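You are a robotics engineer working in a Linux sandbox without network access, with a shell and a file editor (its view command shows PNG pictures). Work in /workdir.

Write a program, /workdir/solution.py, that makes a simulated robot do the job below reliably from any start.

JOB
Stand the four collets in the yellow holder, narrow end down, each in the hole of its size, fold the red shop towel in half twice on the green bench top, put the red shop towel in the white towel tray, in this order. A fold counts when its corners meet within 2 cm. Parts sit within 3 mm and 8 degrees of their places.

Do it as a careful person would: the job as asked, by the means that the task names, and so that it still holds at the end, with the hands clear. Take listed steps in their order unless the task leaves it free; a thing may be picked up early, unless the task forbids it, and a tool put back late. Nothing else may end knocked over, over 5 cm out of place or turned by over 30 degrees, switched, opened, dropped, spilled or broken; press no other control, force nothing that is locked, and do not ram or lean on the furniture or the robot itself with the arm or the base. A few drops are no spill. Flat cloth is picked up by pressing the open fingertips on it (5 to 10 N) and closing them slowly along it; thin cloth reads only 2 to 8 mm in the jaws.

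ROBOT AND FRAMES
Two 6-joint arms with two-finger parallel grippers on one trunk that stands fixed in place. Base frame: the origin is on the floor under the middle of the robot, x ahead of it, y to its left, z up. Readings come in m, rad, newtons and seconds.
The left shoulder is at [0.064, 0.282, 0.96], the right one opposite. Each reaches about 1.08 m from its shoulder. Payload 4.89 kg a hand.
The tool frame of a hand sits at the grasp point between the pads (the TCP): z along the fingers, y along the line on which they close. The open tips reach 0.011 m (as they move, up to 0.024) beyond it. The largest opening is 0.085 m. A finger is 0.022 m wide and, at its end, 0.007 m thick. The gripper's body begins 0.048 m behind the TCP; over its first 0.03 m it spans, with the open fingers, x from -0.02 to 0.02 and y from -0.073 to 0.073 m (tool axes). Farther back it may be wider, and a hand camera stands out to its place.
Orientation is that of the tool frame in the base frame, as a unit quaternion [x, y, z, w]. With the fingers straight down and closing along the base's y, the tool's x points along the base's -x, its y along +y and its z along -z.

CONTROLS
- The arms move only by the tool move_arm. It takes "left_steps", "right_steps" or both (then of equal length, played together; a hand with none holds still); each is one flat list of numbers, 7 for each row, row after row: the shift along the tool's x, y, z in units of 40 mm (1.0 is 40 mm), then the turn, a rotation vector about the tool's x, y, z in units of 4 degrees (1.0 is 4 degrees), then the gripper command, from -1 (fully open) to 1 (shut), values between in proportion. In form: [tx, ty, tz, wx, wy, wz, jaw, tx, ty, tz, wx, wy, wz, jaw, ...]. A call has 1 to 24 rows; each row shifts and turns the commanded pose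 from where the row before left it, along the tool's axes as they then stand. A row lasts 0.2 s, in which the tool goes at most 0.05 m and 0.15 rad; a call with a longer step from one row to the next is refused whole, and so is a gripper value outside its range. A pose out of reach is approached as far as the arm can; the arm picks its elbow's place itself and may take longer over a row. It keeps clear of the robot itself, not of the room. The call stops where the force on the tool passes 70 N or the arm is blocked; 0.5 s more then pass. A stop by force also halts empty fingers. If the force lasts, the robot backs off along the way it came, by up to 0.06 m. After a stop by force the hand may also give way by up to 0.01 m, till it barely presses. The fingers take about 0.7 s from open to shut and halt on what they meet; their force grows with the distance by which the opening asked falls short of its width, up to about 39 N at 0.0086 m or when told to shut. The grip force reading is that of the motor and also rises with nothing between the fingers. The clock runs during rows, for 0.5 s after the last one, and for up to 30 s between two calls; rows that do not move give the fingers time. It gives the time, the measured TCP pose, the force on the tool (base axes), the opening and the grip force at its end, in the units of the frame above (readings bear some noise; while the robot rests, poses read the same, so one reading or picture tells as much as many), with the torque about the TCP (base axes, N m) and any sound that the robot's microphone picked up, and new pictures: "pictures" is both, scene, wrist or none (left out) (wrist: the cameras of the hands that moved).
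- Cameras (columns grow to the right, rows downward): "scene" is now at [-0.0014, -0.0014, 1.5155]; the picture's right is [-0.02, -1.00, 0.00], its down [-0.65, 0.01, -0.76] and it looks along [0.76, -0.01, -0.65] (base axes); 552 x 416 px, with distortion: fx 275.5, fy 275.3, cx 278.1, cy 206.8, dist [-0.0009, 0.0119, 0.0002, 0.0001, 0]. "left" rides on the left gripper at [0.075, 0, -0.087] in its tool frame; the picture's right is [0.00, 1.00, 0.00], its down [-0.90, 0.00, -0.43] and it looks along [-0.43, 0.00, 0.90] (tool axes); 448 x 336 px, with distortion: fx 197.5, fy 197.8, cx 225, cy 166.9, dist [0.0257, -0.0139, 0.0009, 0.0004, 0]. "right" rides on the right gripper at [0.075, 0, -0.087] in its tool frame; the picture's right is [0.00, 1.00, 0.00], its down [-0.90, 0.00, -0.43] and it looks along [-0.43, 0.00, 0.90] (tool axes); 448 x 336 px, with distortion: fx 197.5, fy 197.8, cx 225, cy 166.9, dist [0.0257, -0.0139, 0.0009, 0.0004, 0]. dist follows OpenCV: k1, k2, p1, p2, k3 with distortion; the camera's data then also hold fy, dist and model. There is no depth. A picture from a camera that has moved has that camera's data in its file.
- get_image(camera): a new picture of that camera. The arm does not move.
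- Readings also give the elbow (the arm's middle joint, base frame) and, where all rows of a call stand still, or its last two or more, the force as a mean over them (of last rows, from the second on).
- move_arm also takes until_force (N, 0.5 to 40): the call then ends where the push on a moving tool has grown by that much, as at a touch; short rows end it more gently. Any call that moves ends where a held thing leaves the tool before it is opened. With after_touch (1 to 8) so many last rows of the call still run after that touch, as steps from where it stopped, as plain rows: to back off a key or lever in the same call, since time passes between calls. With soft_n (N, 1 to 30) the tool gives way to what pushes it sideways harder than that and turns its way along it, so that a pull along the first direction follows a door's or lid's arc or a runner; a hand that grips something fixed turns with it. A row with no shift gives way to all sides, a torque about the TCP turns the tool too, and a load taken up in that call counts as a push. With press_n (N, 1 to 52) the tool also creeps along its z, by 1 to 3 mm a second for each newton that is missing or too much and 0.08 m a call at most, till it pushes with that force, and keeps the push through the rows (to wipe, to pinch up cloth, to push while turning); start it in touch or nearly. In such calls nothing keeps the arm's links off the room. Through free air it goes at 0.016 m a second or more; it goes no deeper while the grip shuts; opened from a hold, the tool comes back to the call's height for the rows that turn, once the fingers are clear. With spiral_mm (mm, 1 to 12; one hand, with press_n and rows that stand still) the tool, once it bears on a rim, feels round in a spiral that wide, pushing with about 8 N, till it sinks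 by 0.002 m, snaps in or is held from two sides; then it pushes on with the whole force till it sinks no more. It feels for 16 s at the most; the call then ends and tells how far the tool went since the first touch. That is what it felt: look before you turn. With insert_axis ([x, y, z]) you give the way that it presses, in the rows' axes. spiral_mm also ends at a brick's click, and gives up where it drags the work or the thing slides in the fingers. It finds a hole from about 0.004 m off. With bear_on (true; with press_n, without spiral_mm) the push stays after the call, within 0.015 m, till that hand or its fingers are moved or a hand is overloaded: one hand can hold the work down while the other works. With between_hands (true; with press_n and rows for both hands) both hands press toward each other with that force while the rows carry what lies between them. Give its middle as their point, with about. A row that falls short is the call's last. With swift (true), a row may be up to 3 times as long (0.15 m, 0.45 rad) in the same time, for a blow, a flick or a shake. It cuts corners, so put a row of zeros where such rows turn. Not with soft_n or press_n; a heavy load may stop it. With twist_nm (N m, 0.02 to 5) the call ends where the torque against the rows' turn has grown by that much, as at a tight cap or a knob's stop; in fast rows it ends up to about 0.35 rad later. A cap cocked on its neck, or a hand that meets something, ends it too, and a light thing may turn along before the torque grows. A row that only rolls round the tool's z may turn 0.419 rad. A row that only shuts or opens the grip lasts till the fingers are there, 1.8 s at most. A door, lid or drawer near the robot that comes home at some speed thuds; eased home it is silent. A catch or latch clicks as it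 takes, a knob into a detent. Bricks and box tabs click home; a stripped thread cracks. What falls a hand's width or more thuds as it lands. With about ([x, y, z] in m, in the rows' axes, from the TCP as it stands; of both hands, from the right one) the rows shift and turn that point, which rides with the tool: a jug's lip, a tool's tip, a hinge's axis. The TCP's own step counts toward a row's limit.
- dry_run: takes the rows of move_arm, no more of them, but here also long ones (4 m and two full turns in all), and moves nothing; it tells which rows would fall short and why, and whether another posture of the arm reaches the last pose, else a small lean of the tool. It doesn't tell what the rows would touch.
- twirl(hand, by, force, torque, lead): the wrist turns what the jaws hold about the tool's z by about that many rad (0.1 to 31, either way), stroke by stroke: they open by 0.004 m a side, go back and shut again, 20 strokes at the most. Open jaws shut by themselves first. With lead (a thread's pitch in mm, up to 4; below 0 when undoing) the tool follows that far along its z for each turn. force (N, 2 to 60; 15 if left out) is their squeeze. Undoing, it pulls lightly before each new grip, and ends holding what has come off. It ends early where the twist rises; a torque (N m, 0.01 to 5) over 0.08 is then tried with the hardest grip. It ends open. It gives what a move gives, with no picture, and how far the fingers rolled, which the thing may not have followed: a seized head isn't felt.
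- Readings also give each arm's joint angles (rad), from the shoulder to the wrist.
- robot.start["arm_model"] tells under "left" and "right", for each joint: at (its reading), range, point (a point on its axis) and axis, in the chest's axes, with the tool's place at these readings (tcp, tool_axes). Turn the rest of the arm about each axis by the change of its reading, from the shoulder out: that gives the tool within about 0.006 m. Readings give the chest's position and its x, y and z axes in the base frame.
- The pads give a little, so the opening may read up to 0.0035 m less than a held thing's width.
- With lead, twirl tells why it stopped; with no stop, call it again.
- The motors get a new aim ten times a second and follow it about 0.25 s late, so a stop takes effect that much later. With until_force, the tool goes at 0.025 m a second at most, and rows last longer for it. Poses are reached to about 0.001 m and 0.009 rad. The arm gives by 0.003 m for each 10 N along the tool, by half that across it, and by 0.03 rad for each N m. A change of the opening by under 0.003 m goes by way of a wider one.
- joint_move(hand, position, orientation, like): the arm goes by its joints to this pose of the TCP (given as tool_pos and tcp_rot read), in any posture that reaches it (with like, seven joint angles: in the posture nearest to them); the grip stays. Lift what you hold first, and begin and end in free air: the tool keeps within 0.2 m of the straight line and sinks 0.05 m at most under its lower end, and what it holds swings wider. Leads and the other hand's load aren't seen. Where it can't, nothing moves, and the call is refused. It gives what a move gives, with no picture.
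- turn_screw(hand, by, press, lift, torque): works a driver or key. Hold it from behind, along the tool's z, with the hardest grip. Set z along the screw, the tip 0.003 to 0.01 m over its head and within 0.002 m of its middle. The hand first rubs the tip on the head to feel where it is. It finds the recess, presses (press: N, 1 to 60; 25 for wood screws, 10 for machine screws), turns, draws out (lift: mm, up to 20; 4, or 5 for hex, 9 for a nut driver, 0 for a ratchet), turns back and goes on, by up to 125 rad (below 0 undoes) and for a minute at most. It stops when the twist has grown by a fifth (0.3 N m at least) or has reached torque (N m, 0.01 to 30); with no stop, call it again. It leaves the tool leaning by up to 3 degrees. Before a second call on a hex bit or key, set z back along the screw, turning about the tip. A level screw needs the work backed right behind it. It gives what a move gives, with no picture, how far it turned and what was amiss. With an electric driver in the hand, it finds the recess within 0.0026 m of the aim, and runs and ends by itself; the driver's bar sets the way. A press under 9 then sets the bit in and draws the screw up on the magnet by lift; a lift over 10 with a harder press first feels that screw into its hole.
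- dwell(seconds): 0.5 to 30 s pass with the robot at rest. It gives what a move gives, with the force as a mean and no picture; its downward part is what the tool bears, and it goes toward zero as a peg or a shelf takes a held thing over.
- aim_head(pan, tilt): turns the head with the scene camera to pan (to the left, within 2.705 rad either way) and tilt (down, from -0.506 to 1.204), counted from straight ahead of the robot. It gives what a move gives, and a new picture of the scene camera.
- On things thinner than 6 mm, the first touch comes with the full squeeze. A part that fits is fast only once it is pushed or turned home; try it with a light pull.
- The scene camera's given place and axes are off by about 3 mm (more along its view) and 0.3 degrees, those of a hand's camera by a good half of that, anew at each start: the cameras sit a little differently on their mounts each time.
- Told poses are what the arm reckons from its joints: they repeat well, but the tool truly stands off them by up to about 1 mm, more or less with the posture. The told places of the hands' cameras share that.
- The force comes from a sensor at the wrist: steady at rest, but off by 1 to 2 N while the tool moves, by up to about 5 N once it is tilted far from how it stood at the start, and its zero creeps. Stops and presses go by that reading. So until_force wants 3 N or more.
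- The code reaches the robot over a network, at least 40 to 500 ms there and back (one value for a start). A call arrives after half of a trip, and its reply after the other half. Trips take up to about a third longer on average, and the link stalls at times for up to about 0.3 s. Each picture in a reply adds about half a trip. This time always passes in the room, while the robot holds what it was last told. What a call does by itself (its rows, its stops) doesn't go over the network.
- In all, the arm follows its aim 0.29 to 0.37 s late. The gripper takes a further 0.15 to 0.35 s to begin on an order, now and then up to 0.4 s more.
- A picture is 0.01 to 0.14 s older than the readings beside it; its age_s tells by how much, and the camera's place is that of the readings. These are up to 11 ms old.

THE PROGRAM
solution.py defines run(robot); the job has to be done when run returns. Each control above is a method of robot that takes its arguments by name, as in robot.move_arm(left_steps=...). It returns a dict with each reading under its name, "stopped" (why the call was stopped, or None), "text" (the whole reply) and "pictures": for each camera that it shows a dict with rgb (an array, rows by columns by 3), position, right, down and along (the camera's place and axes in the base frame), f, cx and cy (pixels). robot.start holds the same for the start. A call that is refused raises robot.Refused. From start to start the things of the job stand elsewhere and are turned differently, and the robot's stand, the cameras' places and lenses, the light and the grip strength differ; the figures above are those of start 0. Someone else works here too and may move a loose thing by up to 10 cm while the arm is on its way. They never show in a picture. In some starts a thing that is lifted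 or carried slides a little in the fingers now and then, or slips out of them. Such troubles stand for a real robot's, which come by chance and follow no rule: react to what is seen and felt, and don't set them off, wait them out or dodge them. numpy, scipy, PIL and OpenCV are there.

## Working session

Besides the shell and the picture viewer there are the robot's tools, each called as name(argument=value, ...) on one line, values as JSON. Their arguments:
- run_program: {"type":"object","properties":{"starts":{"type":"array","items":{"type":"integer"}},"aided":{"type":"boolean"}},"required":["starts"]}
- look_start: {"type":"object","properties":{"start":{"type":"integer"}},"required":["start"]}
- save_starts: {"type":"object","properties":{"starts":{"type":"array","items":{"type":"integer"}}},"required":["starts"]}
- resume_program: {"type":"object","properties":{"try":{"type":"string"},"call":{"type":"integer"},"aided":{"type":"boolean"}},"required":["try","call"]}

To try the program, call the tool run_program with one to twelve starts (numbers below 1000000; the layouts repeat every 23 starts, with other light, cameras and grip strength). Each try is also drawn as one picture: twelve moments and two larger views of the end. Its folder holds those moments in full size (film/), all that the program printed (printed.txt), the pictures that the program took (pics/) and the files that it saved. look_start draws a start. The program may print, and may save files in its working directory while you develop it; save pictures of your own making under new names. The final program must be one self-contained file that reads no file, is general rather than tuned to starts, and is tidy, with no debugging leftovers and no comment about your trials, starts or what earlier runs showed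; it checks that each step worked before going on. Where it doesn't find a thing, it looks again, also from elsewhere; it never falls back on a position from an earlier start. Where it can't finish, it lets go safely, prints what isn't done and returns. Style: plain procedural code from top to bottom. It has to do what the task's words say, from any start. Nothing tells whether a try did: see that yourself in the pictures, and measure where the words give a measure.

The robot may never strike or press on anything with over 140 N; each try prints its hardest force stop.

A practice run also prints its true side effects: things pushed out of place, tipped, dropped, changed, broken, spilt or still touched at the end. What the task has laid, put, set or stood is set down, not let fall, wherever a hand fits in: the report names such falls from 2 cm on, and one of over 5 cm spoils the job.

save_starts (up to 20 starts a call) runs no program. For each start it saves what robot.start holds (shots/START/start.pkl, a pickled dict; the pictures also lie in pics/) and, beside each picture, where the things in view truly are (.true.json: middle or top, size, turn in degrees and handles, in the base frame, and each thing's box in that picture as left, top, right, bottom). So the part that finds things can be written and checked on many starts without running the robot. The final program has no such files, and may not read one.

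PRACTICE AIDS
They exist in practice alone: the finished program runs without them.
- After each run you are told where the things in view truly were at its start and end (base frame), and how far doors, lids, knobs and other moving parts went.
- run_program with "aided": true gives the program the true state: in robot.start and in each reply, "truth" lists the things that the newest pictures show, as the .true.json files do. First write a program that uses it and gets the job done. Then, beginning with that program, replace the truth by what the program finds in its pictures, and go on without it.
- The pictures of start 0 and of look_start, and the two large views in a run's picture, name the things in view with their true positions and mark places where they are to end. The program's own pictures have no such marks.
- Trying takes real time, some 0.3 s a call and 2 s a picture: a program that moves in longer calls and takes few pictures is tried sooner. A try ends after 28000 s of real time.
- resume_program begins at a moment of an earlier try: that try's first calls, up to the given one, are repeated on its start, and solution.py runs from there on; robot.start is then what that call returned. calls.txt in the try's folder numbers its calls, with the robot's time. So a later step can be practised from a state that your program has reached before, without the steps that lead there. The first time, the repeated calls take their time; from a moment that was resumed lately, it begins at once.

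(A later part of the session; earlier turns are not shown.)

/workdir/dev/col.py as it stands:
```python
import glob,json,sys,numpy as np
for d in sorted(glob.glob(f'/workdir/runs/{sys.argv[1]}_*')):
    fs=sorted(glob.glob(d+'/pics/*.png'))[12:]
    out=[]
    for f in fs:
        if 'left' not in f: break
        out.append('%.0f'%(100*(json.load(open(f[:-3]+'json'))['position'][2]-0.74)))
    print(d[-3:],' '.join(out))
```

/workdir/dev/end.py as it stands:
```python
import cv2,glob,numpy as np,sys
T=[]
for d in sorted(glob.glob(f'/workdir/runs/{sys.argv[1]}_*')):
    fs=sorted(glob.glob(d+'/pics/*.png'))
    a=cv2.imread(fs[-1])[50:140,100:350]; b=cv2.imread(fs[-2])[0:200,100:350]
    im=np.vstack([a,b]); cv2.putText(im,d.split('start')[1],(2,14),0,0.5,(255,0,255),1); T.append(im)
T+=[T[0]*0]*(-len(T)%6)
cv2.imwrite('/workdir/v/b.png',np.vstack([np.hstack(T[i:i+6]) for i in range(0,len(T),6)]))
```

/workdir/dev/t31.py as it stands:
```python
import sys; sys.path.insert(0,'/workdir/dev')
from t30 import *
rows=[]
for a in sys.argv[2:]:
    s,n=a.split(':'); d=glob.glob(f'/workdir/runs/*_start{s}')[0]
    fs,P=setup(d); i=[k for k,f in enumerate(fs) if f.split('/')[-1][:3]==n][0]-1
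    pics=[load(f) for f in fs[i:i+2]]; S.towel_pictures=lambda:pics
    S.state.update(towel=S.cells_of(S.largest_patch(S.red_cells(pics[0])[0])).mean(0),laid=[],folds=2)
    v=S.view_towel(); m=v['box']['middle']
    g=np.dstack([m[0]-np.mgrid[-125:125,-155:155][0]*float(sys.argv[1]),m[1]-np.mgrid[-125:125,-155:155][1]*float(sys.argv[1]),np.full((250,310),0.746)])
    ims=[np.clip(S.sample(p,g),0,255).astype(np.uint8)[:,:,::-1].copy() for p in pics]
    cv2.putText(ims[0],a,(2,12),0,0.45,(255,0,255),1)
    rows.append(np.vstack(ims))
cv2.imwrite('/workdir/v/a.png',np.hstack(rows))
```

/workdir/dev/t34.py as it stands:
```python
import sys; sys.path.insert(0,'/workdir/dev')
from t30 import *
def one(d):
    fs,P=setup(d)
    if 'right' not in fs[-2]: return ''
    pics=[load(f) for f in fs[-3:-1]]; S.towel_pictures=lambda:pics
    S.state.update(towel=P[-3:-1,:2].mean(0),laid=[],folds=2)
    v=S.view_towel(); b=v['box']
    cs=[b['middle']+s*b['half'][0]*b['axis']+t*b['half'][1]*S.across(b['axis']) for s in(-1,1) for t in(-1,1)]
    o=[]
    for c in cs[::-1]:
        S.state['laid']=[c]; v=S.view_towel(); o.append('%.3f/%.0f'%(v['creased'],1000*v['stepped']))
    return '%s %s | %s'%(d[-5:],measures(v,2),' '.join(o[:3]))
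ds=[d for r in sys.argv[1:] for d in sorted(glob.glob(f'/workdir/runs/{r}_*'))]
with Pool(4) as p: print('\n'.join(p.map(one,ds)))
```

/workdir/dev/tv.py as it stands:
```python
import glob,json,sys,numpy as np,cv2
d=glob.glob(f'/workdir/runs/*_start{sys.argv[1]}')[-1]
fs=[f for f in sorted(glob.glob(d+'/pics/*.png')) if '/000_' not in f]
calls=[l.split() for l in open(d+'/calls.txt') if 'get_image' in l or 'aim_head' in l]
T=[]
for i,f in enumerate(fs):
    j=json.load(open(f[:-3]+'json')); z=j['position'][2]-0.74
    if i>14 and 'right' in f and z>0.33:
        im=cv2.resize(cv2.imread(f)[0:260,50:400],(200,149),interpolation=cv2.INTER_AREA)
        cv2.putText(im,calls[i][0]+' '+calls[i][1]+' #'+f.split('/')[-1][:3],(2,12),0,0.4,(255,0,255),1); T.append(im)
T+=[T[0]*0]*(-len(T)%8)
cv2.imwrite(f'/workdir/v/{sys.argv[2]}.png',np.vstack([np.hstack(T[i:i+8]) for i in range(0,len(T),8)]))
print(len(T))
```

run_program(starts=[46034,46010,46011,46013,46036,46037,46038,46039,46040,46041,46042,46043])

```text
start 46034: the program ran to its end; ended at 766 s after 345 calls; force stops 0; side effects: none; picture: runs/083_start46034/film.png
truly, at the start (base frame, m): large collet middle [0.909, 0.33, 0.763], turned 59.0 degrees; medium collet middle [0.836, 0.376, 0.76], turned 121.0 degrees; small collet middle [0.801, 0.317, 0.757], turned 170.0 degrees; tiny collet middle [0.668, 0.4, 0.756], turned -8.0 degrees; red shop towel middle [0.848, -0.044, 0.757], its own corners [[0.829, -0.102, 0.741], [0.929, -0.153, 0.776], [0.929, -0.051, 0.741], [0.777, 0.004, 0.744]], 29% lying open; green bench top top [0.97, -0.05, 0.74], turned -90.0 degrees; white towel tray top [0.918, -0.455, 0.744], turned -66.0 degrees
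truly, at the end (base frame, m): large collet middle [0.876, 0.249, 0.769], turned 105.0 degrees; medium collet middle [0.82, 0.249, 0.766], turned -179.0 degrees; small collet middle [0.768, 0.249, 0.763], turned -54.0 degrees; tiny collet middle [0.722, 0.25, 0.762], turned -8.0 degrees; red shop towel middle [0.913, -0.453, 0.748], its own corners [[0.794, -0.435, 0.754], [0.796, -0.432, 0.745], [0.793, -0.432, 0.747], [0.798, -0.426, 0.749]], 27% lying open; green bench top top [0.97, -0.05, 0.74], turned -90.0 degrees; white towel tray top [0.918, -0.455, 0.744], turned -66.0 degrees
Done: the collets stand in the holder and the folded towel lies in the tray.

start 46010: the program ran to its end; ended at 855 s after 415 calls; force stops 0; side effects: none; picture: runs/083_start46010/film.png
truly, at the start (base frame, m): large collet middle [0.852, 0.279, 0.763], turned -111.0 degrees; medium collet middle [0.66, 0.256, 0.76], turned -62.0 degrees; small collet middle [0.785, 0.278, 0.757], turned -123.0 degrees; tiny collet middle [0.96, 0.277, 0.756], turned 104.0 degrees; red shop towel middle [0.831, -0.068, 0.759], its own corners [[0.799, -0.115, 0.741], [0.881, -0.175, 0.762], [0.924, -0.108, 0.741], [0.775, 0.039, 0.741]], 28% lying open; green bench top top [0.97, -0.1, 0.74], turned -90.0 degrees; white towel tray top [0.814, -0.477, 0.744], turned -99.0 degrees
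truly, at the end (base frame, m): large collet middle [0.876, 0.199, 0.769], turned -156.0 degrees; medium collet middle [0.82, 0.2, 0.766], turned -3.0 degrees; small collet middle [0.768, 0.2, 0.763], turned 147.0 degrees; tiny collet middle [0.722, 0.2, 0.762], turned -14.0 degrees; red shop towel middle [0.806, -0.48, 0.749], its own corners [[0.696, -0.538, 0.745], [0.698, -0.532, 0.75], [0.703, -0.539, 0.748], [0.708, -0.541, 0.747]], 27% lying open; green bench top top [0.97, -0.1, 0.74], turned -90.0 degrees; white towel tray top [0.814, -0.477, 0.744], turned -99.0 degrees; white towel tray middle [0.814, -0.477, 0.755], turned -99.0 degrees
Done: the collets stand in the holder and the folded towel lies in the tray.

start 46011: the program ran to its end; ended at 822 s after 375 calls; force stops 0; side effects: none; picture: runs/083_start46011/film.png
truly, at the start (base frame, m): large collet middle [0.909, 0.33, 0.763], turned 59.0 degrees; medium collet middle [0.836, 0.376, 0.76], turned 121.0 degrees; small collet middle [0.801, 0.317, 0.757], turned 170.0 degrees; tiny collet middle [0.668, 0.4, 0.756], turned -8.0 degrees; red shop towel middle [0.848, -0.044, 0.757], its own corners [[0.829, -0.102, 0.741], [0.929, -0.153, 0.776], [0.929, -0.051, 0.741], [0.777, 0.004, 0.744]], 29% lying open; green bench top top [0.97, -0.05, 0.74], turned -90.0 degrees; white towel tray top [0.918, -0.455, 0.744], turned -66.0 degrees
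truly, at the end (base frame, m): large collet middle [0.875, 0.251, 0.769], turned 14.0 degrees; medium collet middle [0.82, 0.251, 0.766], turned 95.0 degrees; small collet middle [0.769, 0.251, 0.763], turned 155.0 degrees; tiny collet middle [0.721, 0.25, 0.762], turned -9.0 degrees; red shop towel middle [0.912, -0.453, 0.748], its own corners [[0.795, -0.431, 0.75], [0.789, -0.426, 0.745], [0.797, -0.427, 0.747], [0.797, -0.421, 0.748]], 27% lying open; green bench top top [0.97, -0.05, 0.74], turned -90.0 degrees; white towel tray top [0.918, -0.455, 0.744], turned -66.0 degrees
Done: the collets stand in the holder and the folded towel lies in the tray.

start 46013: the program ran to its end; ended at 587 s after 252 calls; force stops 0; side effects: none; picture: runs/083_start46013/film.png
truly, at the start (base frame, m): large collet middle [0.932, 0.243, 0.763], turned -145.0 degrees; medium collet middle [0.801, 0.274, 0.76], turned -90.0 degrees; small collet middle [0.796, 0.355, 0.757], turned -126.0 degrees; tiny collet middle [0.711, 0.323, 0.756], turned 5.0 degrees; red shop towel middle [0.952, -0.097, 0.758], its own corners [[0.932, -0.147, 0.741], [1.036, -0.187, 0.776], [1.064, -0.088, 0.741], [0.845, 0.009, 0.741]], 31% lying open; green bench top top [0.97, -0.1, 0.74], turned -90.0 degrees; white towel tray top [0.819, -0.473, 0.744], turned -117.0 degrees; white towel tray middle [0.819, -0.473, 0.755], turned -117.0 degrees
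truly, at the end (base frame, m): large collet middle [0.875, 0.2, 0.769], turned -100.0 degrees; medium collet middle [0.82, 0.201, 0.766], turned 29.0 degrees; small collet middle [0.768, 0.199, 0.763], turned -66.0 degrees; tiny collet middle [0.722, 0.2, 0.762], turned 6.0 degrees; red shop towel middle [0.817, -0.466, 0.747], its own corners [[0.762, -0.359, 0.751], [0.766, -0.356, 0.745], [0.763, -0.357, 0.746], [0.768, -0.355, 0.749]], 27% lying open; green bench top top [0.97, -0.1, 0.74], turned -90.0 degrees; white towel tray top [0.819, -0.473, 0.744], turned -117.0 degrees; white towel tray middle [0.819, -0.473, 0.755], turned -117.0 degrees
Done: the collets stand in the holder and the folded towel lies in the tray.

start 46036: the program ran to its end; ended at 867 s after 426 calls; force stops 0; side effects: none; picture: runs/083_start46036/film.png
truly, at the start (base frame, m): large collet middle [0.932, 0.243, 0.763], turned -145.0 degrees; medium collet middle [0.801, 0.274, 0.76], turned -90.0 degrees; small collet middle [0.796, 0.355, 0.757], turned -126.0 degrees; tiny collet middle [0.711, 0.323, 0.756], turned 5.0 degrees; red shop towel middle [0.952, -0.097, 0.758], its own corners [[0.932, -0.147, 0.741], [1.036, -0.187, 0.776], [1.064, -0.088, 0.741], [0.845, 0.009, 0.741]], 31% lying open; green bench top top [0.97, -0.1, 0.74], turned -90.0 degrees; white towel tray top [0.819, -0.473, 0.744], turned -117.0 degrees; white towel tray middle [0.819, -0.473, 0.755], turned -117.0 degrees
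truly, at the end (base frame, m): large collet middle [0.876, 0.201, 0.769], turned 170.0 degrees; medium collet middle [0.82, 0.201, 0.766], turned 164.0 degrees; small collet middle [0.768, 0.201, 0.763], turned 143.0 degrees; tiny collet middle [0.721, 0.2, 0.762], turned 6.0 degrees; red shop towel middle [0.814, -0.47, 0.747], its own corners [[0.759, -0.365, 0.752], [0.761, -0.359, 0.745], [0.762, -0.364, 0.747], [0.764, -0.358, 0.749]], 27% lying open; green bench top top [0.97, -0.1, 0.74], turned -90.0 degrees; white towel tray top [0.819, -0.473, 0.744], turned -117.0 degrees; white towel tray middle [0.819, -0.473, 0.755], turned -117.0 degrees
Done: the collets stand in the holder and the folded towel lies in the tray.

start 46037: the program ran to its end; ended at 574 s after 275 calls; force stops 0; side effects: none; picture: runs/083_start46037/film.png
truly, at the start (base frame, m): large collet middle [0.679, 0.346, 0.763], turned -150.0 degrees; medium collet middle [0.937, 0.265, 0.76], turned 172.0 degrees; small collet middle [0.834, 0.304, 0.757], turned -104.0 degrees; tiny collet middle [0.715, 0.288, 0.756], turned 104.0 degrees; red shop towel middle [0.888, -0.071, 0.759], its own corners [[0.896, -0.114, 0.741], [1.009, -0.1, 0.777], [0.927, -0.091, 0.772], [0.777, 0.02, 0.741]], 23% lying open; green bench top top [0.97, -0.1, 0.74], turned -90.0 degrees; white towel tray top [0.881, -0.411, 0.744], turned -80.0 degrees; white towel tray middle [0.881, -0.411, 0.755], turned -80.0 degrees
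truly, at the end (base frame, m): large collet middle [0.876, 0.2, 0.769], turned -105.0 degrees; medium collet middle [0.819, 0.201, 0.766], turned -128.0 degrees; small collet middle [0.768, 0.201, 0.763], turned -45.0 degrees; tiny collet middle [0.721, 0.201, 0.762], turned 105.0 degrees; red shop towel middle [0.875, -0.417, 0.747], its own corners [[0.792, -0.503, 0.747], [0.793, -0.505, 0.749], [0.787, -0.499, 0.75], [0.791, -0.506, 0.745]], 27% lying open; green bench top top [0.97, -0.1, 0.74], turned -90.0 degrees; white towel tray top [0.881, -0.411, 0.744], turned -80.0 degrees
Done: the collets stand in the holder and the folded towel lies in the tray.

start 46038: the program ran to its end; ended at 775 s after 325 calls; force stops 0; side effects: none; picture: runs/083_start46038/film.png
truly, at the start (base frame, m): large collet middle [0.915, 0.49, 0.763], turned -46.0 degrees; medium collet middle [0.909, 0.383, 0.76], turned -51.0 degrees; small collet middle [0.717, 0.488, 0.757], turned 31.0 degrees; tiny collet middle [0.848, 0.375, 0.756], turned -143.0 degrees; red shop towel middle [0.906, 0.045, 0.759], its own corners [[0.88, -0.001, 0.741], [0.973, -0.064, 0.776], [0.894, -0.008, 0.783], [0.828, 0.183, 0.741]], 24% lying open; green bench top top [0.97, 0.0, 0.74], turned -90.0 degrees; white towel tray top [0.817, -0.247, 0.744], turned -100.0 degrees; white towel tray middle [0.817, -0.247, 0.755], turned -100.0 degrees
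truly, at the end (base frame, m): large collet middle [0.877, 0.3, 0.769], turned -91.0 degrees; medium collet middle [0.82, 0.301, 0.766], turned -110.0 degrees; small collet middle [0.769, 0.301, 0.763], turned -60.0 degrees; tiny collet middle [0.721, 0.3, 0.762], turned -143.0 degrees; red shop towel middle [0.812, -0.246, 0.747], its own corners [[0.705, -0.298, 0.747], [0.703, -0.304, 0.748], [0.702, -0.295, 0.752], [0.704, -0.301, 0.745]], 27% lying open; green bench top top [0.97, 0.0, 0.74], turned -90.0 degrees; white towel tray top [0.817, -0.247, 0.744], turned -100.0 degrees
Done: the collets stand in the holder and the folded towel lies in the tray.

start 46039: the program ran to its end; ended at 542 s after 277 calls; force stops 0; side effects: none; picture: runs/083_start46039/film.png
truly, at the start (base frame, m): large collet middle [0.874, 0.371, 0.763], turned 82.0 degrees; medium collet middle [0.708, 0.319, 0.76], turned 106.0 degrees; small collet middle [0.752, 0.432, 0.757], turned 132.0 degrees; tiny collet middle [0.846, 0.155, 0.756], turned -38.0 degrees; red shop towel middle [0.901, -0.073, 0.758], its own corners [[0.9, -0.117, 0.741], [1.02, -0.142, 0.775], [0.942, -0.121, 0.782], [0.753, 0.027, 0.741]], 26% lying open; green bench top top [0.97, -0.1, 0.74], turned -90.0 degrees; white towel tray top [0.89, -0.356, 0.744], turned -87.0 degrees; white towel tray middle [0.89, -0.356, 0.755], turned -87.0 degrees
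truly, at the end (base frame, m): large collet middle [0.876, 0.199, 0.769], turned 126.0 degrees; medium collet middle [0.819, 0.199, 0.766], turned 166.0 degrees; small collet middle [0.768, 0.199, 0.763], turned -167.0 degrees; tiny collet middle [0.722, 0.201, 0.762], turned -8.0 degrees; red shop towel middle [0.887, -0.358, 0.747], its own corners [[0.794, -0.433, 0.747], [0.791, -0.436, 0.748], [0.789, -0.429, 0.749], [0.794, -0.437, 0.745]], 27% lying open; green bench top top [0.97, -0.1, 0.74], turned -90.0 degrees; white towel tray top [0.89, -0.356, 0.744], turned -87.0 degrees
Done: the collets stand in the holder and the folded towel lies in the tray.

start 46040: the program ran to its end; ended at 562 s after 280 calls; force stops 0; side effects: none; picture: runs/083_start46040/film.png
truly, at the start (base frame, m): large collet middle [0.753, 0.214, 0.763], turned 171.0 degrees; medium collet middle [0.768, 0.426, 0.76], turned 85.0 degrees; small collet middle [0.858, 0.199, 0.757], turned 27.0 degrees; tiny collet middle [0.953, 0.193, 0.756], turned -96.0 degrees; red shop towel middle [0.836, -0.11, 0.758], its own corners [[0.812, -0.151, 0.741], [0.906, -0.213, 0.776], [0.931, -0.112, 0.741], [0.747, 0.008, 0.741]], 30% lying open; green bench top top [0.97, -0.15, 0.74], turned -90.0 degrees; white towel tray top [0.771, -0.506, 0.744], turned -90.0 degrees
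truly, at the end (base frame, m): large collet middle [0.876, 0.15, 0.769], turned -159.0 degrees; medium collet middle [0.82, 0.151, 0.766], turned 24.0 degrees; small collet middle [0.768, 0.151, 0.763], turned -124.0 degrees; tiny collet middle [0.721, 0.151, 0.762], turned -96.0 degrees; red shop towel middle [0.765, -0.508, 0.747], its own corners [[0.669, -0.581, 0.746], [0.67, -0.586, 0.748], [0.668, -0.579, 0.749], [0.672, -0.583, 0.745]], 27% lying open; green bench top top [0.97, -0.15, 0.74], turned -90.0 degrees; white towel tray top [0.771, -0.506, 0.744], turned -90.0 degrees; white towel tray middle [0.771, -0.506, 0.755], turned -90.0 degrees
Done: the collets stand in the holder and the folded towel lies in the tray.

start 46041: the program ran to its end; ended at 615 s after 284 calls; force stops 0; side effects: none; picture: runs/083_start46041/film.png
truly, at the start (base frame, m): large collet middle [0.757, 0.229, 0.763], turned 123.0 degrees; medium collet middle [0.926, 0.413, 0.76], turned 175.0 degrees; small collet middle [0.778, 0.498, 0.757], turned -77.0 degrees; tiny collet middle [0.732, 0.347, 0.756], turned 135.0 degrees; red shop towel middle [0.915, -0.02, 0.757], its own corners [[0.912, -0.066, 0.741], [1.027, -0.073, 0.777], [1.039, 0.062, 0.741], [0.775, 0.072, 0.741]], 34% lying open; white towel tray top [0.817, -0.337, 0.744], turned -115.0 degrees; white towel tray middle [0.817, -0.337, 0.755], turned -115.0 degrees
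truly, at the end (base frame, m): large collet middle [0.875, 0.299, 0.769], turned -132.0 degrees; medium collet middle [0.82, 0.299, 0.766], turned -126.0 degrees; small collet middle [0.769, 0.301, 0.763], turned -167.0 degrees; tiny collet middle [0.721, 0.299, 0.762], turned 131.0 degrees; red shop towel middle [0.808, -0.337, 0.747], its own corners [[0.689, -0.362, 0.746], [0.691, -0.365, 0.749], [0.691, -0.356, 0.75], [0.689, -0.364, 0.745]], 27% lying open; green bench top top [0.97, 0.0, 0.74], turned -90.0 degrees; white towel tray top [0.817, -0.337, 0.744], turned -115.0 degrees
Done: the collets stand in the holder and the folded towel lies in the tray.

start 46042: the program ran to its end; ended at 678 s after 326 calls; force stops 0; side effects: none; picture: runs/083_start46042/film.png
truly, at the start (base frame, m): large collet middle [0.978, 0.42, 0.763], turned -88.0 degrees; medium collet middle [0.668, 0.466, 0.76], turned -99.0 degrees; small collet middle [0.754, 0.388, 0.757], turned -158.0 degrees; tiny collet middle [0.965, 0.369, 0.756], turned 79.0 degrees; red shop towel middle [0.897, -0.038, 0.757], its own corners [[0.889, -0.089, 0.741], [1.0, -0.121, 0.776], [0.992, -0.047, 0.741], [0.811, 0.114, 0.741]], 29% lying open; white towel tray top [0.929, -0.308, 0.744], turned -95.0 degrees
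truly, at the end (base frame, m): large collet middle [0.875, 0.301, 0.769], turned -164.0 degrees; medium collet middle [0.82, 0.301, 0.766], turned -159.0 degrees; small collet middle [0.768, 0.301, 0.763], turned 112.0 degrees; tiny collet middle [0.721, 0.3, 0.762], turned 34.0 degrees; red shop towel middle [0.924, -0.312, 0.749], its own corners [[0.828, -0.378, 0.747], [0.826, -0.373, 0.748], [0.815, -0.37, 0.748], [0.819, -0.378, 0.745]], 27% lying open; green bench top top [0.97, 0.0, 0.74], turned -90.0 degrees; white towel tray top [0.929, -0.308, 0.744], turned -95.0 degrees
Done: the collets stand in the holder and the folded towel lies in the tray.

start 46043: the program ran to its end; ended at 648 s after 289 calls; force stops 0; side effects: none; picture: runs/083_start46043/film.png
truly, at the start (base frame, m): large collet middle [0.794, 0.436, 0.763], turned 134.0 degrees; medium collet middle [0.756, 0.316, 0.76], turned 79.0 degrees; small collet middle [0.894, 0.323, 0.757], turned -140.0 degrees; tiny collet middle [0.693, 0.493, 0.756], turned -129.0 degrees; red shop towel middle [0.88, 0.026, 0.756], its own corners [[0.865, -0.017, 0.741], [0.968, -0.067, 0.776], [0.996, 0.022, 0.741], [0.806, 0.141, 0.741]], 31% lying open; green bench top top [0.97, -0.05, 0.74], turned -90.0 degrees; white towel tray top [0.909, -0.337, 0.744], turned -113.0 degrees
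truly, at the end (base frame, m): large collet middle [0.875, 0.251, 0.769], turned 179.0 degrees; medium collet middle [0.82, 0.25, 0.766], turned 94.0 degrees; small collet middle [0.768, 0.25, 0.763], turned -169.0 degrees; tiny collet middle [0.721, 0.25, 0.762], turned -129.0 degrees; red shop towel middle [0.9, -0.339, 0.747], its own corners [[0.781, -0.366, 0.747], [0.783, -0.369, 0.748], [0.785, -0.36, 0.75], [0.782, -0.366, 0.745]], 27% lying open; green bench top top [0.97, -0.05, 0.74], turned -90.0 degrees; white towel tray top [0.909, -0.337, 0.744], turned -113.0 degrees
Done: the collets stand in the holder and the folded towel lies in the tray.
```

```bash
cd /workdir && cp solution.py dev/final_083.py && python3 dev/col.py 083; sed -i 's/\[50:140,100:350\]/[100:190,100:350]/' dev/end.py; python3 dev/end.py 083; python3 dev/t33.py 083 | sed 's/\[[^]]*\]/H/g'
```

```text
010 31 20 15 31 18 14 18 20 16 20 20 16 21 21 17 21 23 40
011 31 20 16 20 20 16 20 20 16 31 20 16 21 21 17 21 23 40
013 31 20 16 20 20 16 20 20 16 20 21 17 21 23 40
034 31 20 16 20 20 16 20 20 16 20 21 16 21 23 40
036 31 20 16 20 20 16 20 20 16 20 21 17 21 23 40
037 31 20 16 20 20 16 20 20 16 20 21 16 21 23 40
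038 31 31 20 16 20 20 16 20 20 16 21 21 17 21 23 40
039 31 31 23 19 23 20 16 20 20 16 20 21 16 21 23 40
040 31 31 31 19 15 20 16 12 16 20 16 20 21 16 21 23 40
041 31 16 11 31 20 16 20 20 16 21 20 16 20 21 17 21 23 40
042 31 20 15 20 20 16 20 20 16 20 20 16 31 21 21 21 31 21 21 21 31 21 16 21 23 40
043 31 20 16 20 20 16 20 20 16 20 21 16 21 23 40
46010 --HHF-H--HHFFFFFF
46011 -------HHFFFFFF
46013 -HHFFFFFF
46034 ------HHFFFFFF
46036 --HFFFF---HHFFFFFF
46037 --HHFFFFFF
46038 ----HHFFFFFF
46039 --HHFFFFFF
46040 --HHFFFFFF
46041 --HHFFFFFF
46042 --HHFFFFFF
46043 ---HHFFFFFF
```

View /workdir/v/b.png

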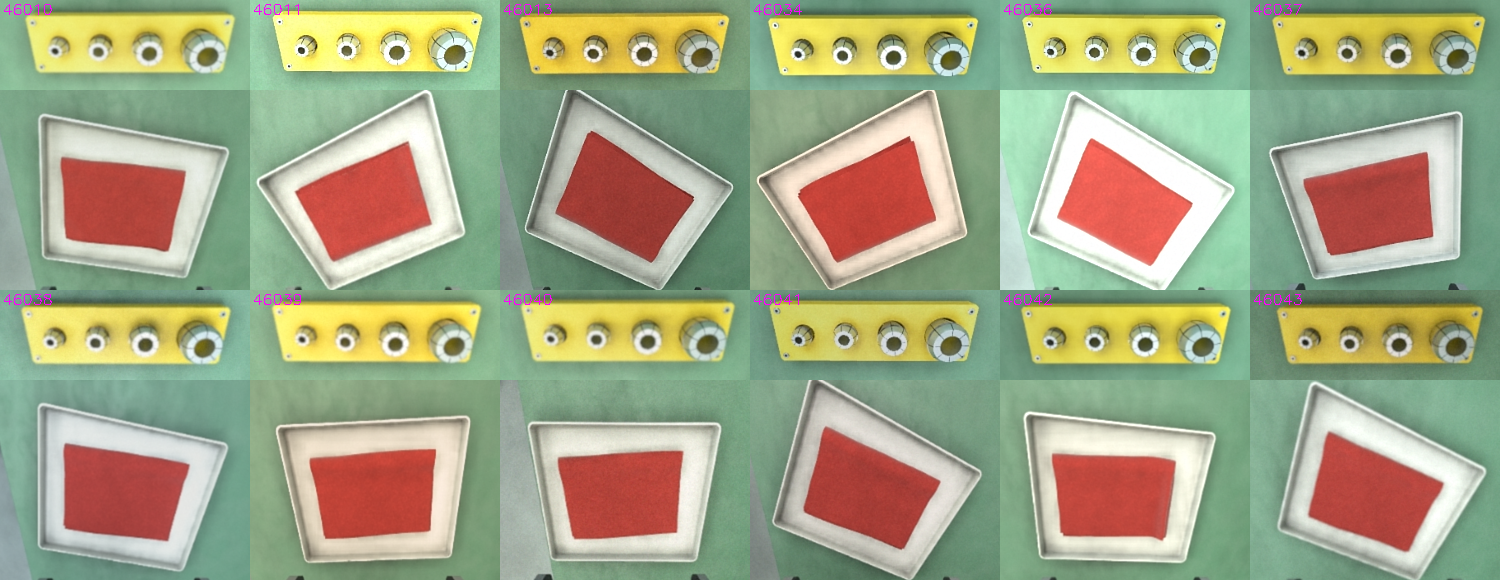

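run_program(starts=[46044,46045,46046,46047,46048,46049,46050,46051,46052,46053,46054,46055])

```text
start 46044: the program ran to its end; ended at 613 s after 283 calls; force stops 0; side effects: none; picture: runs/084_start46044/film.png
truly, at the start (base frame, m): large collet middle [0.811, 0.421, 0.763], turned 17.0 degrees; medium collet middle [0.709, 0.192, 0.76], turned 67.0 degrees; small collet middle [0.751, 0.352, 0.757], turned -70.0 degrees; tiny collet middle [0.842, 0.325, 0.756], turned -92.0 degrees; red shop towel middle [0.855, -0.075, 0.76], its own corners [[0.864, -0.117, 0.741], [0.985, -0.098, 0.774], [0.937, -0.051, 0.741], [0.7, 0.0, 0.741]], 25% lying open; green bench top top [0.97, -0.05, 0.74], turned -90.0 degrees; white towel tray top [0.918, -0.422, 0.744], turned -68.0 degrees
truly, at the end (base frame, m): large collet middle [0.875, 0.251, 0.769], turned -29.0 degrees; medium collet middle [0.82, 0.251, 0.766], turned 117.0 degrees; small collet middle [0.769, 0.251, 0.763], turned -161.0 degrees; tiny collet middle [0.721, 0.251, 0.762], turned -92.0 degrees; red shop towel middle [0.913, -0.428, 0.747], its own corners [[0.855, -0.533, 0.747], [0.854, -0.537, 0.749], [0.85, -0.531, 0.749], [0.855, -0.535, 0.745]], 27% lying open; green bench top top [0.97, -0.05, 0.74], turned -90.0 degrees; white towel tray top [0.918, -0.422, 0.744], turned -68.0 degrees
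Done: the collets stand in the holder and the folded towel lies in the tray.

start 46045: the program ran to its end; ended at 527 s after 266 calls; force stops 0; side effects: none; picture: runs/084_start46045/film.png
truly, at the start (base frame, m): large collet middle [0.685, 0.308, 0.763], turned -104.0 degrees; medium collet middle [0.917, 0.392, 0.76], turned 59.0 degrees; small collet middle [0.947, 0.224, 0.757], turned 111.0 degrees; tiny collet middle [0.797, 0.383, 0.756], turned 39.0 degrees; red shop towel middle [0.818, -0.013, 0.757], its own corners [[0.808, -0.067, 0.741], [0.925, -0.065, 0.775], [0.918, 0.037, 0.741], [0.679, 0.053, 0.741]], 31% lying open; green bench top top [0.97, -0.05, 0.74], turned -90.0 degrees; white towel tray top [0.912, -0.377, 0.744], turned -98.0 degrees
truly, at the end (base frame, m): large collet middle [0.875, 0.25, 0.769], turned -30.0 degrees; medium collet middle [0.82, 0.25, 0.766], turned 119.0 degrees; small collet middle [0.767, 0.249, 0.763], turned 51.0 degrees; tiny collet middle [0.722, 0.25, 0.762], turned 40.0 degrees; red shop towel middle [0.904, -0.381, 0.747], its own corners [[0.797, -0.438, 0.747], [0.8, -0.443, 0.748], [0.799, -0.433, 0.75], [0.798, -0.44, 0.745]], 27% lying open; green bench top top [0.97, -0.05, 0.74], turned -90.0 degrees; white towel tray top [0.912, -0.377, 0.744], turned -98.0 degrees
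Done: the collets stand in the holder and the folded towel lies in the tray.

start 46046: the program ran to its end; ended at 551 s after 278 calls; force stops 0; side effects: none; picture: runs/084_start46046/film.png
truly, at the start (base frame, m): large collet middle [0.672, 0.079, 0.763], turned 126.0 degrees; medium collet middle [0.766, 0.313, 0.76], turned 34.0 degrees; small collet middle [0.831, 0.218, 0.757], turned -157.0 degrees; tiny collet middle [0.978, 0.296, 0.756], turned 134.0 degrees; red shop towel middle [0.849, -0.184, 0.755], its own corners [[0.825, -0.226, 0.741], [0.932, -0.284, 0.773], [0.964, -0.197, 0.741], [0.773, -0.032, 0.741]], 32% lying open; green bench top top [0.97, -0.15, 0.74], turned -90.0 degrees; white towel tray top [0.87, -0.479, 0.744], turned -59.0 degrees
truly, at the end (base frame, m): large collet middle [0.875, 0.15, 0.769], turned 82.0 degrees; medium collet middle [0.82, 0.149, 0.766], turned -26.0 degrees; small collet middle [0.768, 0.151, 0.763], turned -171.0 degrees; tiny collet middle [0.721, 0.149, 0.762], turned 134.0 degrees; red shop towel middle [0.862, -0.484, 0.747], its own corners [[0.817, -0.598, 0.746], [0.818, -0.595, 0.748], [0.813, -0.592, 0.749], [0.821, -0.6, 0.745]], 27% lying open; green bench top top [0.97, -0.15, 0.74], turned -90.0 degrees; white towel tray top [0.87, -0.479, 0.744], turned -59.0 degrees
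Done: the collets stand in the holder and the folded towel lies in the tray.

start 46047: the program ran to its end; ended at 596 s after 280 calls; force stops 0; side effects: none; picture: runs/084_start46047/film.png
truly, at the start (base frame, m): large collet middle [0.742, 0.373, 0.763], turned -153.0 degrees; medium collet middle [0.937, 0.158, 0.76], turned -174.0 degrees; small collet middle [0.744, 0.462, 0.757], turned -78.0 degrees; tiny collet middle [0.67, 0.219, 0.756], turned 106.0 degrees; red shop towel middle [0.872, -0.086, 0.76], its own corners [[0.856, -0.143, 0.741], [0.96, -0.179, 0.777], [0.938, -0.047, 0.741], [0.765, 0.034, 0.741]], 29% lying open; white towel tray top [0.913, -0.442, 0.744], turned -68.0 degrees
truly, at the end (base frame, m): large collet middle [0.876, 0.251, 0.769], turned 162.0 degrees; medium collet middle [0.82, 0.251, 0.766], turned 126.0 degrees; small collet middle [0.768, 0.251, 0.763], turned -168.0 degrees; tiny collet middle [0.722, 0.251, 0.762], turned 91.0 degrees; red shop towel middle [0.912, -0.445, 0.747], its own corners [[0.845, -0.546, 0.746], [0.848, -0.549, 0.749], [0.843, -0.544, 0.75], [0.848, -0.55, 0.745]], 27% lying open; green bench top top [0.97, -0.05, 0.74], turned -90.0 degrees; white towel tray top [0.913, -0.442, 0.744], turned -68.0 degrees
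Done: the collets stand in the holder and the folded towel lies in the tray.

start 46048: the program ran to its end; ended at 537 s after 268 calls; force stops 0; side effects: none; picture: runs/084_start46048/film.png
truly, at the start (base frame, m): large collet middle [0.735, 0.329, 0.763], turned 173.0 degrees; medium collet middle [0.792, 0.28, 0.76], turned 0.0 degrees; small collet middle [0.981, 0.243, 0.757], turned 69.0 degrees; tiny collet middle [0.68, 0.241, 0.756], turned 36.0 degrees; red shop towel middle [0.838, -0.085, 0.759], its own corners [[0.827, -0.133, 0.741], [0.937, -0.163, 0.776], [0.943, -0.059, 0.741], [0.713, 0.004, 0.741]], 29% lying open; green bench top top [0.97, -0.1, 0.74], turned -90.0 degrees; white towel tray top [0.914, -0.459, 0.744], turned -72.0 degrees
truly, at the end (base frame, m): large collet middle [0.875, 0.2, 0.769], turned 173.0 degrees; medium collet middle [0.82, 0.199, 0.766], turned 60.0 degrees; small collet middle [0.767, 0.199, 0.763], turned 131.0 degrees; tiny collet middle [0.721, 0.2, 0.762], turned 81.0 degrees; red shop towel middle [0.91, -0.463, 0.748], its own corners [[0.842, -0.562, 0.747], [0.839, -0.561, 0.748], [0.836, -0.557, 0.75], [0.84, -0.566, 0.745]], 27% lying open; green bench top top [0.97, -0.1, 0.74], turned -90.0 degrees; white towel tray top [0.914, -0.459, 0.744], turned -72.0 degrees
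Done: the collets stand in the holder and the folded towel lies in the tray.

start 46049: the program ran to its end; ended at 641 s after 280 calls; force stops 0; side effects: none; picture: runs/084_start46049/film.png
truly, at the start (base frame, m): large collet middle [0.64, 0.268, 0.763], turned 144.0 degrees; medium collet middle [0.68, 0.47, 0.76], turned 31.0 degrees; small collet middle [0.866, 0.35, 0.757], turned 71.0 degrees; tiny collet middle [0.781, 0.49, 0.756], turned -66.0 degrees; red shop towel middle [0.887, 0.006, 0.758], its own corners [[0.89, -0.04, 0.741], [1.006, -0.044, 0.776], [1.001, 0.052, 0.741], [0.746, 0.094, 0.741]], 30% lying open; green bench top top [0.97, 0.0, 0.74], turned -90.0 degrees; white towel tray top [0.853, -0.293, 0.744], turned -106.0 degrees
truly, at the end (base frame, m): large collet middle [0.876, 0.299, 0.769], turned 99.0 degrees; medium collet middle [0.819, 0.3, 0.766], turned 92.0 degrees; small collet middle [0.767, 0.3, 0.763], turned 41.0 degrees; tiny collet middle [0.722, 0.3, 0.762], turned -71.0 degrees; red shop towel middle [0.851, -0.297, 0.747], its own corners [[0.736, -0.34, 0.746], [0.738, -0.34, 0.749], [0.738, -0.334, 0.75], [0.737, -0.341, 0.745]], 27% lying open; green bench top top [0.97, 0.0, 0.74], turned -90.0 degrees; white towel tray top [0.853, -0.293, 0.744], turned -106.0 degrees
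Done: the collets stand in the holder and the folded towel lies in the tray.

start 46050: the program ran to its end; ended at 2118 s after 858 calls; force stops 0; side effects: none; picture: runs/084_start46050/film.png
truly, at the start (base frame, m): large collet middle [0.953, 0.338, 0.763], turned 123.0 degrees; medium collet middle [0.664, 0.223, 0.76], turned 87.0 degrees; small collet middle [0.686, 0.345, 0.757], turned -26.0 degrees; tiny collet middle [0.783, 0.457, 0.756], turned -26.0 degrees; red shop towel middle [0.886, 0.016, 0.758], its own corners [[0.871, -0.033, 0.741], [1.0, -0.047, 0.776], [0.964, 0.003, 0.741], [0.779, 0.109, 0.741]], 29% lying open; white towel tray top [0.869, -0.45, 0.744], turned -85.0 degrees
truly, at the end (base frame, m): large collet middle [0.875, 0.25, 0.769], turned 59.0 degrees; medium collet middle [0.82, 0.251, 0.766], turned 47.0 degrees; small collet middle [0.768, 0.25, 0.763], turned 35.0 degrees; tiny collet middle [0.722, 0.251, 0.762], turned -21.0 degrees; red shop towel middle [0.868, -0.454, 0.749], its own corners [[0.78, -0.53, 0.747], [0.791, -0.531, 0.752], [0.772, -0.53, 0.748], [0.769, -0.535, 0.745]], 27% lying open; green bench top top [0.97, -0.05, 0.74], turned -90.0 degrees; white towel tray top [0.869, -0.45, 0.744], turned -85.0 degrees
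Done: the collets stand in the holder and the folded towel lies in the tray.

start 46051: the program ran to its end; ended at 582 s after 276 calls; force stops 0; side effects: none; picture: runs/084_start46051/film.png
truly, at the start (base frame, m): large collet middle [0.929, 0.417, 0.763], turned 61.0 degrees; medium collet middle [0.966, 0.35, 0.76], turned 91.0 degrees; small collet middle [0.701, 0.311, 0.757], turned -153.0 degrees; tiny collet middle [0.849, 0.327, 0.756], turned -30.0 degrees; red shop towel middle [0.947, 0.004, 0.76], its own corners [[0.93, -0.048, 0.741], [1.032, -0.095, 0.777], [0.982, -0.041, 0.769], [0.861, 0.135, 0.741]], 25% lying open; green bench top top [0.97, -0.05, 0.74], turned -90.0 degrees; white towel tray top [0.783, -0.327, 0.744], turned -92.0 degrees; white towel tray middle [0.783, -0.327, 0.755], turned -92.0 degrees
truly, at the end (base frame, m): large collet middle [0.876, 0.25, 0.769], turned 16.0 degrees; medium collet middle [0.82, 0.25, 0.766], turned 31.0 degrees; small collet middle [0.768, 0.251, 0.763], turned -166.0 degrees; tiny collet middle [0.722, 0.249, 0.762], turned -30.0 degrees; red shop towel middle [0.777, -0.325, 0.747], its own corners [[0.683, -0.396, 0.747], [0.681, -0.4, 0.749], [0.677, -0.392, 0.75], [0.68, -0.399, 0.745]], 27% lying open; green bench top top [0.97, -0.05, 0.74], turned -90.0 degrees; white towel tray top [0.783, -0.327, 0.744], turned -92.0 degrees
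Done: the collets stand in the holder and the folded towel lies in the tray.

start 46052: the program ran to its end; ended at 579 s after 281 calls; force stops 0; side effects: none; picture: runs/084_start46052/film.png
truly, at the start (base frame, m): large collet middle [0.862, 0.478, 0.763], turned 27.0 degrees; medium collet middle [1.032, 0.371, 0.76], turned -126.0 degrees; small collet middle [0.884, 0.402, 0.757], turned -5.0 degrees; tiny collet middle [0.652, 0.474, 0.756], turned 75.0 degrees; red shop towel middle [0.865, 0.14, 0.757], its own corners [[0.844, 0.086, 0.741], [0.946, 0.037, 0.776], [0.953, 0.147, 0.741], [0.765, 0.281, 0.741]], 30% lying open; green bench top top [0.97, 0.05, 0.74], turned -90.0 degrees; white towel tray top [0.812, -0.343, 0.744], turned -85.0 degrees
truly, at the end (base frame, m): large collet middle [0.875, 0.351, 0.769], turned 27.0 degrees; medium collet middle [0.82, 0.351, 0.766], turned 173.0 degrees; small collet middle [0.768, 0.351, 0.763], turned -155.0 degrees; tiny collet middle [0.722, 0.351, 0.762], turned 75.0 degrees; red shop towel middle [0.808, -0.35, 0.748], its own corners [[0.718, -0.435, 0.746], [0.719, -0.428, 0.748], [0.719, -0.423, 0.75], [0.719, -0.436, 0.745]], 27% lying open; green bench top top [0.97, 0.05, 0.74], turned -90.0 degrees; white towel tray top [0.812, -0.343, 0.744], turned -85.0 degrees
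Done: the collets stand in the holder and the folded towel lies in the tray.

start 46053: the program ran to its end; ended at 555 s after 278 calls; force stops 0; side effects: none; picture: runs/084_start46053/film.png
truly, at the start (base frame, m): large collet middle [0.839, 0.341, 0.763], turned -156.0 degrees; medium collet middle [0.758, 0.455, 0.76], turned 174.0 degrees; small collet middle [0.936, 0.439, 0.757], turned -10.0 degrees; tiny collet middle [0.648, 0.172, 0.756], turned -96.0 degrees; red shop towel middle [0.866, -0.076, 0.758], its own corners [[0.829, -0.118, 0.741], [0.923, -0.192, 0.776], [0.961, -0.076, 0.741], [0.785, 0.058, 0.741]], 29% lying open; white towel tray top [0.909, -0.429, 0.744], turned -109.0 degrees
truly, at the end (base frame, m): large collet middle [0.875, 0.249, 0.769], turned -114.0 degrees; medium collet middle [0.821, 0.25, 0.766], turned -129.0 degrees; small collet middle [0.769, 0.251, 0.763], turned -100.0 degrees; tiny collet middle [0.721, 0.25, 0.762], turned -104.0 degrees; red shop towel middle [0.905, -0.431, 0.747], its own corners [[0.792, -0.468, 0.747], [0.79, -0.472, 0.748], [0.789, -0.464, 0.75], [0.79, -0.47, 0.745]], 27% lying open; green bench top top [0.97, -0.05, 0.74], turned -90.0 degrees; white towel tray top [0.909, -0.429, 0.744], turned -109.0 degrees
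Done: the collets stand in the holder and the folded towel lies in the tray.

start 46054: the program ran to its end; ended at 629 s after 319 calls; force stops 0; side effects: none; picture: runs/084_start46054/film.png
truly, at the start (base frame, m): large collet middle [0.677, 0.367, 0.763], turned 39.0 degrees; medium collet middle [0.729, 0.215, 0.76], turned 24.0 degrees; small collet middle [0.808, 0.223, 0.757], turned 10.0 degrees; tiny collet middle [0.957, 0.249, 0.756], turned -8.0 degrees; red shop towel middle [0.945, -0.097, 0.758], its own corners [[0.952, -0.149, 0.741], [1.063, -0.152, 0.776], [0.997, -0.083, 0.741], [0.791, -0.042, 0.741]], 27% lying open; green bench top top [0.97, -0.15, 0.74], turned -90.0 degrees; white towel tray top [0.787, -0.479, 0.744], turned -90.0 degrees; white towel tray middle [0.787, -0.479, 0.755], turned -90.0 degrees
truly, at the end (base frame, m): large collet middle [0.875, 0.15, 0.769], turned 84.0 degrees; medium collet middle [0.819, 0.15, 0.766], turned 159.0 degrees; small collet middle [0.767, 0.15, 0.763], turned 76.0 degrees; tiny collet middle [0.721, 0.15, 0.762], turned -9.0 degrees; red shop towel middle [0.78, -0.483, 0.748], its own corners [[0.684, -0.559, 0.747], [0.686, -0.555, 0.748], [0.685, -0.552, 0.75], [0.684, -0.562, 0.745]], 26% lying open; green bench top top [0.97, -0.15, 0.74], turned -90.0 degrees; white towel tray top [0.787, -0.479, 0.744], turned -90.0 degrees; white towel tray middle [0.787, -0.479, 0.755], turned -90.0 degrees
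Done: the collets stand in the holder and the folded towel lies in the tray.

start 46055: the program ran to its end; ended at 644 s after 311 calls; force stops 0; side effects: none; picture: runs/084_start46055/film.png
truly, at the start (base frame, m): large collet middle [0.827, 0.424, 0.763], turned 132.0 degrees; medium collet middle [0.733, 0.582, 0.76], turned -113.0 degrees; small collet middle [0.661, 0.385, 0.757], turned 69.0 degrees; tiny collet middle [0.981, 0.372, 0.756], turned 125.0 degrees; red shop towel middle [0.878, 0.044, 0.757], its own corners [[0.86, -0.007, 0.741], [0.94, -0.068, 0.753], [0.976, 0.08, 0.741], [0.827, 0.178, 0.741]], 33% lying open; green bench top top [0.97, 0.05, 0.74], turned -90.0 degrees; white towel tray top [0.851, -0.362, 0.744], turned -84.0 degrees
truly, at the end (base frame, m): large collet middle [0.875, 0.351, 0.769], turned 132.0 degrees; medium collet middle [0.82, 0.351, 0.766], turned -177.0 degrees; small collet middle [0.768, 0.351, 0.763], turned -21.0 degrees; tiny collet middle [0.722, 0.349, 0.762], turned 124.0 degrees; red shop towel middle [0.848, -0.364, 0.747], its own corners [[0.748, -0.3, 0.752], [0.746, -0.297, 0.745], [0.747, -0.298, 0.747], [0.747, -0.292, 0.748]], 27% lying open; green bench top top [0.97, 0.05, 0.74], turned -90.0 degrees; white towel tray top [0.851, -0.362, 0.744], turned -84.0 degrees
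Done: the collets stand in the holder and the folded towel lies in the tray.
```

```bash
cd /workdir && python3 dev/tv.py 46050 a; python3 dev/t30.py 084 | grep -E "46050|46052|46054"; python3 dev/t35.py 084 | grep 46050; python3 dev/t34.py 084 | grep -E "46050|46052"; python3 dev/col.py 084
```

```text
48
46050 #355 ok  over [11.5  7.5] fill 0.98 notch 3 crease 0.018 step 14
46050 #685 REJ over [10.2  5.3] fill 0.95 notch 5 crease 0.148 step 22
46050 #858 ok  over [12.9  3.4] fill 0.95 notch 3 crease 0.030 step 10
46052 #255 ok  over [15.8  1.1] fill 0.97 notch 4 crease 0.027 step 15
46054 #296 ok  over [12.3  1.1] fill 0.97 notch 3 crease 0.024 step 8
46050 #304 ok  over [5.9 9.7] fill 0.97 notch 3 crease 0.043 step 8
46050 #633 ok  over [ 7.4 10.5] fill 0.97 notch 4 crease 0.038 step 9
46050 #809 ok  over [ 9.5 10. ] fill 0.98 notch 3 crease 0.027 step 10
46050 over [19.   5.6] fill 0.96 notch 4 crease 0.020 step 4 | 0.036/8 0.032/6 0.026/9
46052 over [17.7  2.7] fill 0.96 notch 4 crease 0.022 step 5 | 0.050/5 0.028/5 0.036/3
044 31 31 20 16 20 20 16 20 20 16 31 20 16 21 21 16 21 23 40
045 31 31 20 16 20 20 15 20 20 16 21 21 16 21 23 40
046 31 31 20 15 20 20 16 20 20 16 20 21 16 21 23 40
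047 31 31 20 16 20 20 16 20 20 15 20 21 16 21 23 40
048 31 31 20 16 20 19 15 19 20 16 20 21 17 21 23 40
049 31 31 20 16 20 16 12 16 20 16 21 21 16 21 23 40
050 31 31 20 16 20 20 16 20 20 16 31 20 16 31 20 16 21 21 16 31 31 21 20 22 31 21 21 21 31 21 21 21 31 21 16 21 23 40
051 31 20 16 20 20 16 20 20 15 20 21 17 21 23 40
052 31 20 16 20 17 13 17 18 14 18 21 16 21 23 37 37 19 40
053 31 31 20 16 20 20 16 20 20 16 20 21 17 21 23 40
054 31 20 15 20 20 16 31 21 21 21 31 20 16 31 20 16 20 20 16 21 21 16 21 23 40
055 31 31 20 15 20 20 16 20 20 16 31 20 16 20 21 16 21 23 40
```

View /workdir/v/a.png

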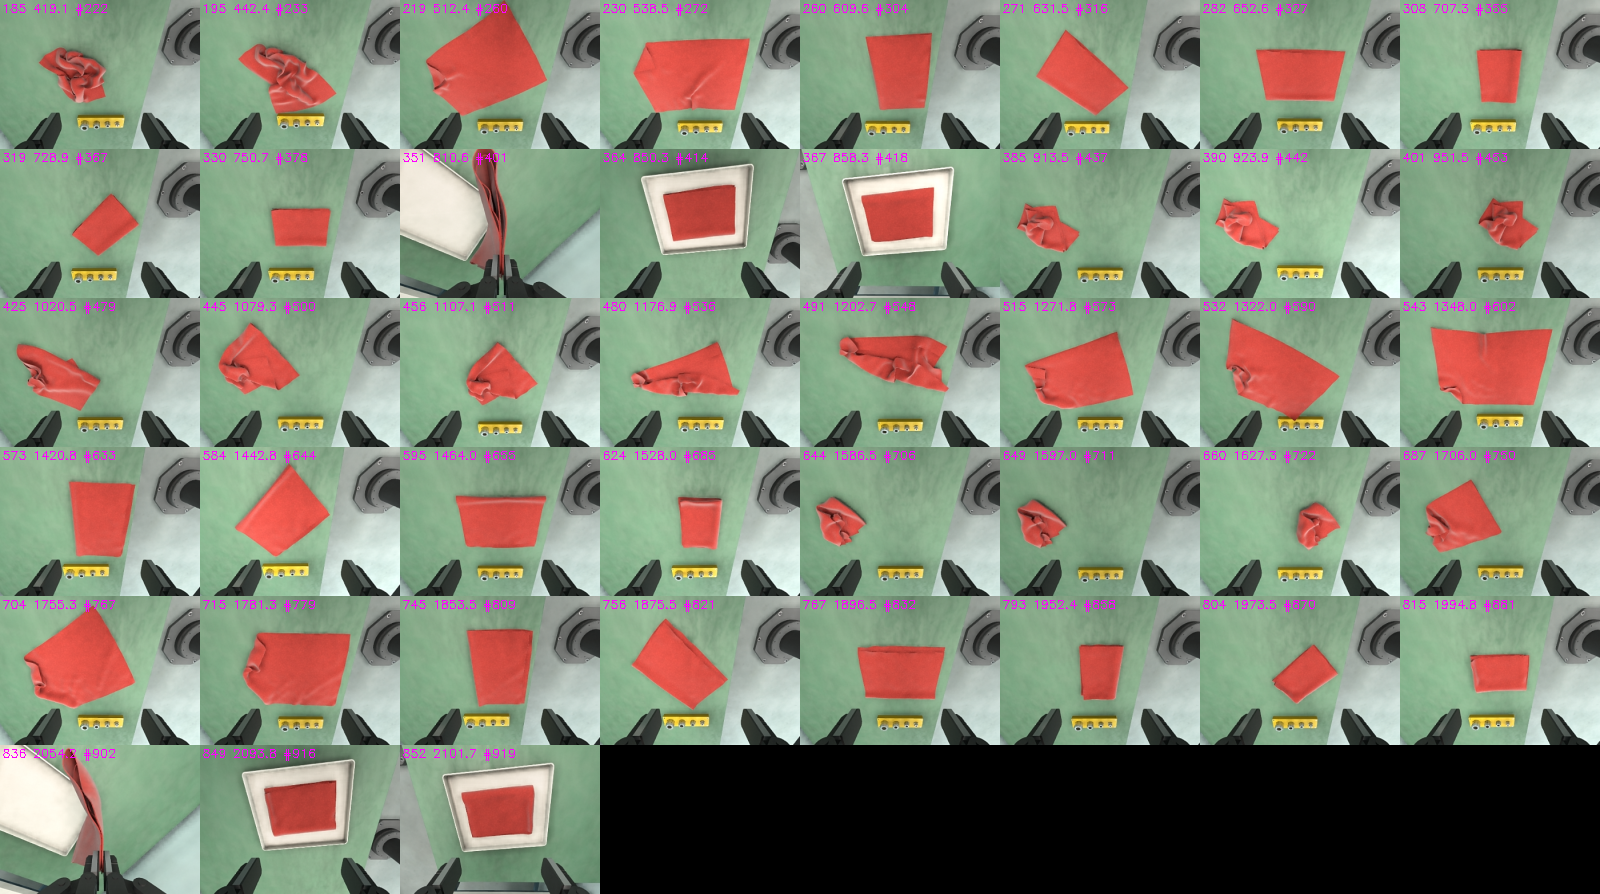

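```bash
cd /workdir && python3 dev/t31.py 0.001 46050:418 46050:809 46050:832 46050:858 46050:919; sed 's/fs\[-3:-1\]/[f for f in fs if f.split("\/")[-1][:3] in ("414","418")]/; s/^ds=.*/ds=["\/workdir\/runs\/084_start46050"]/' dev/t34.py > dev/t36.py; python3 dev/t36.py
```

```text
46050 over [16.5  8.4] fill 0.97 notch 3 crease 0.018 step 10 | 0.031/4 0.018/6 0.030/8
```

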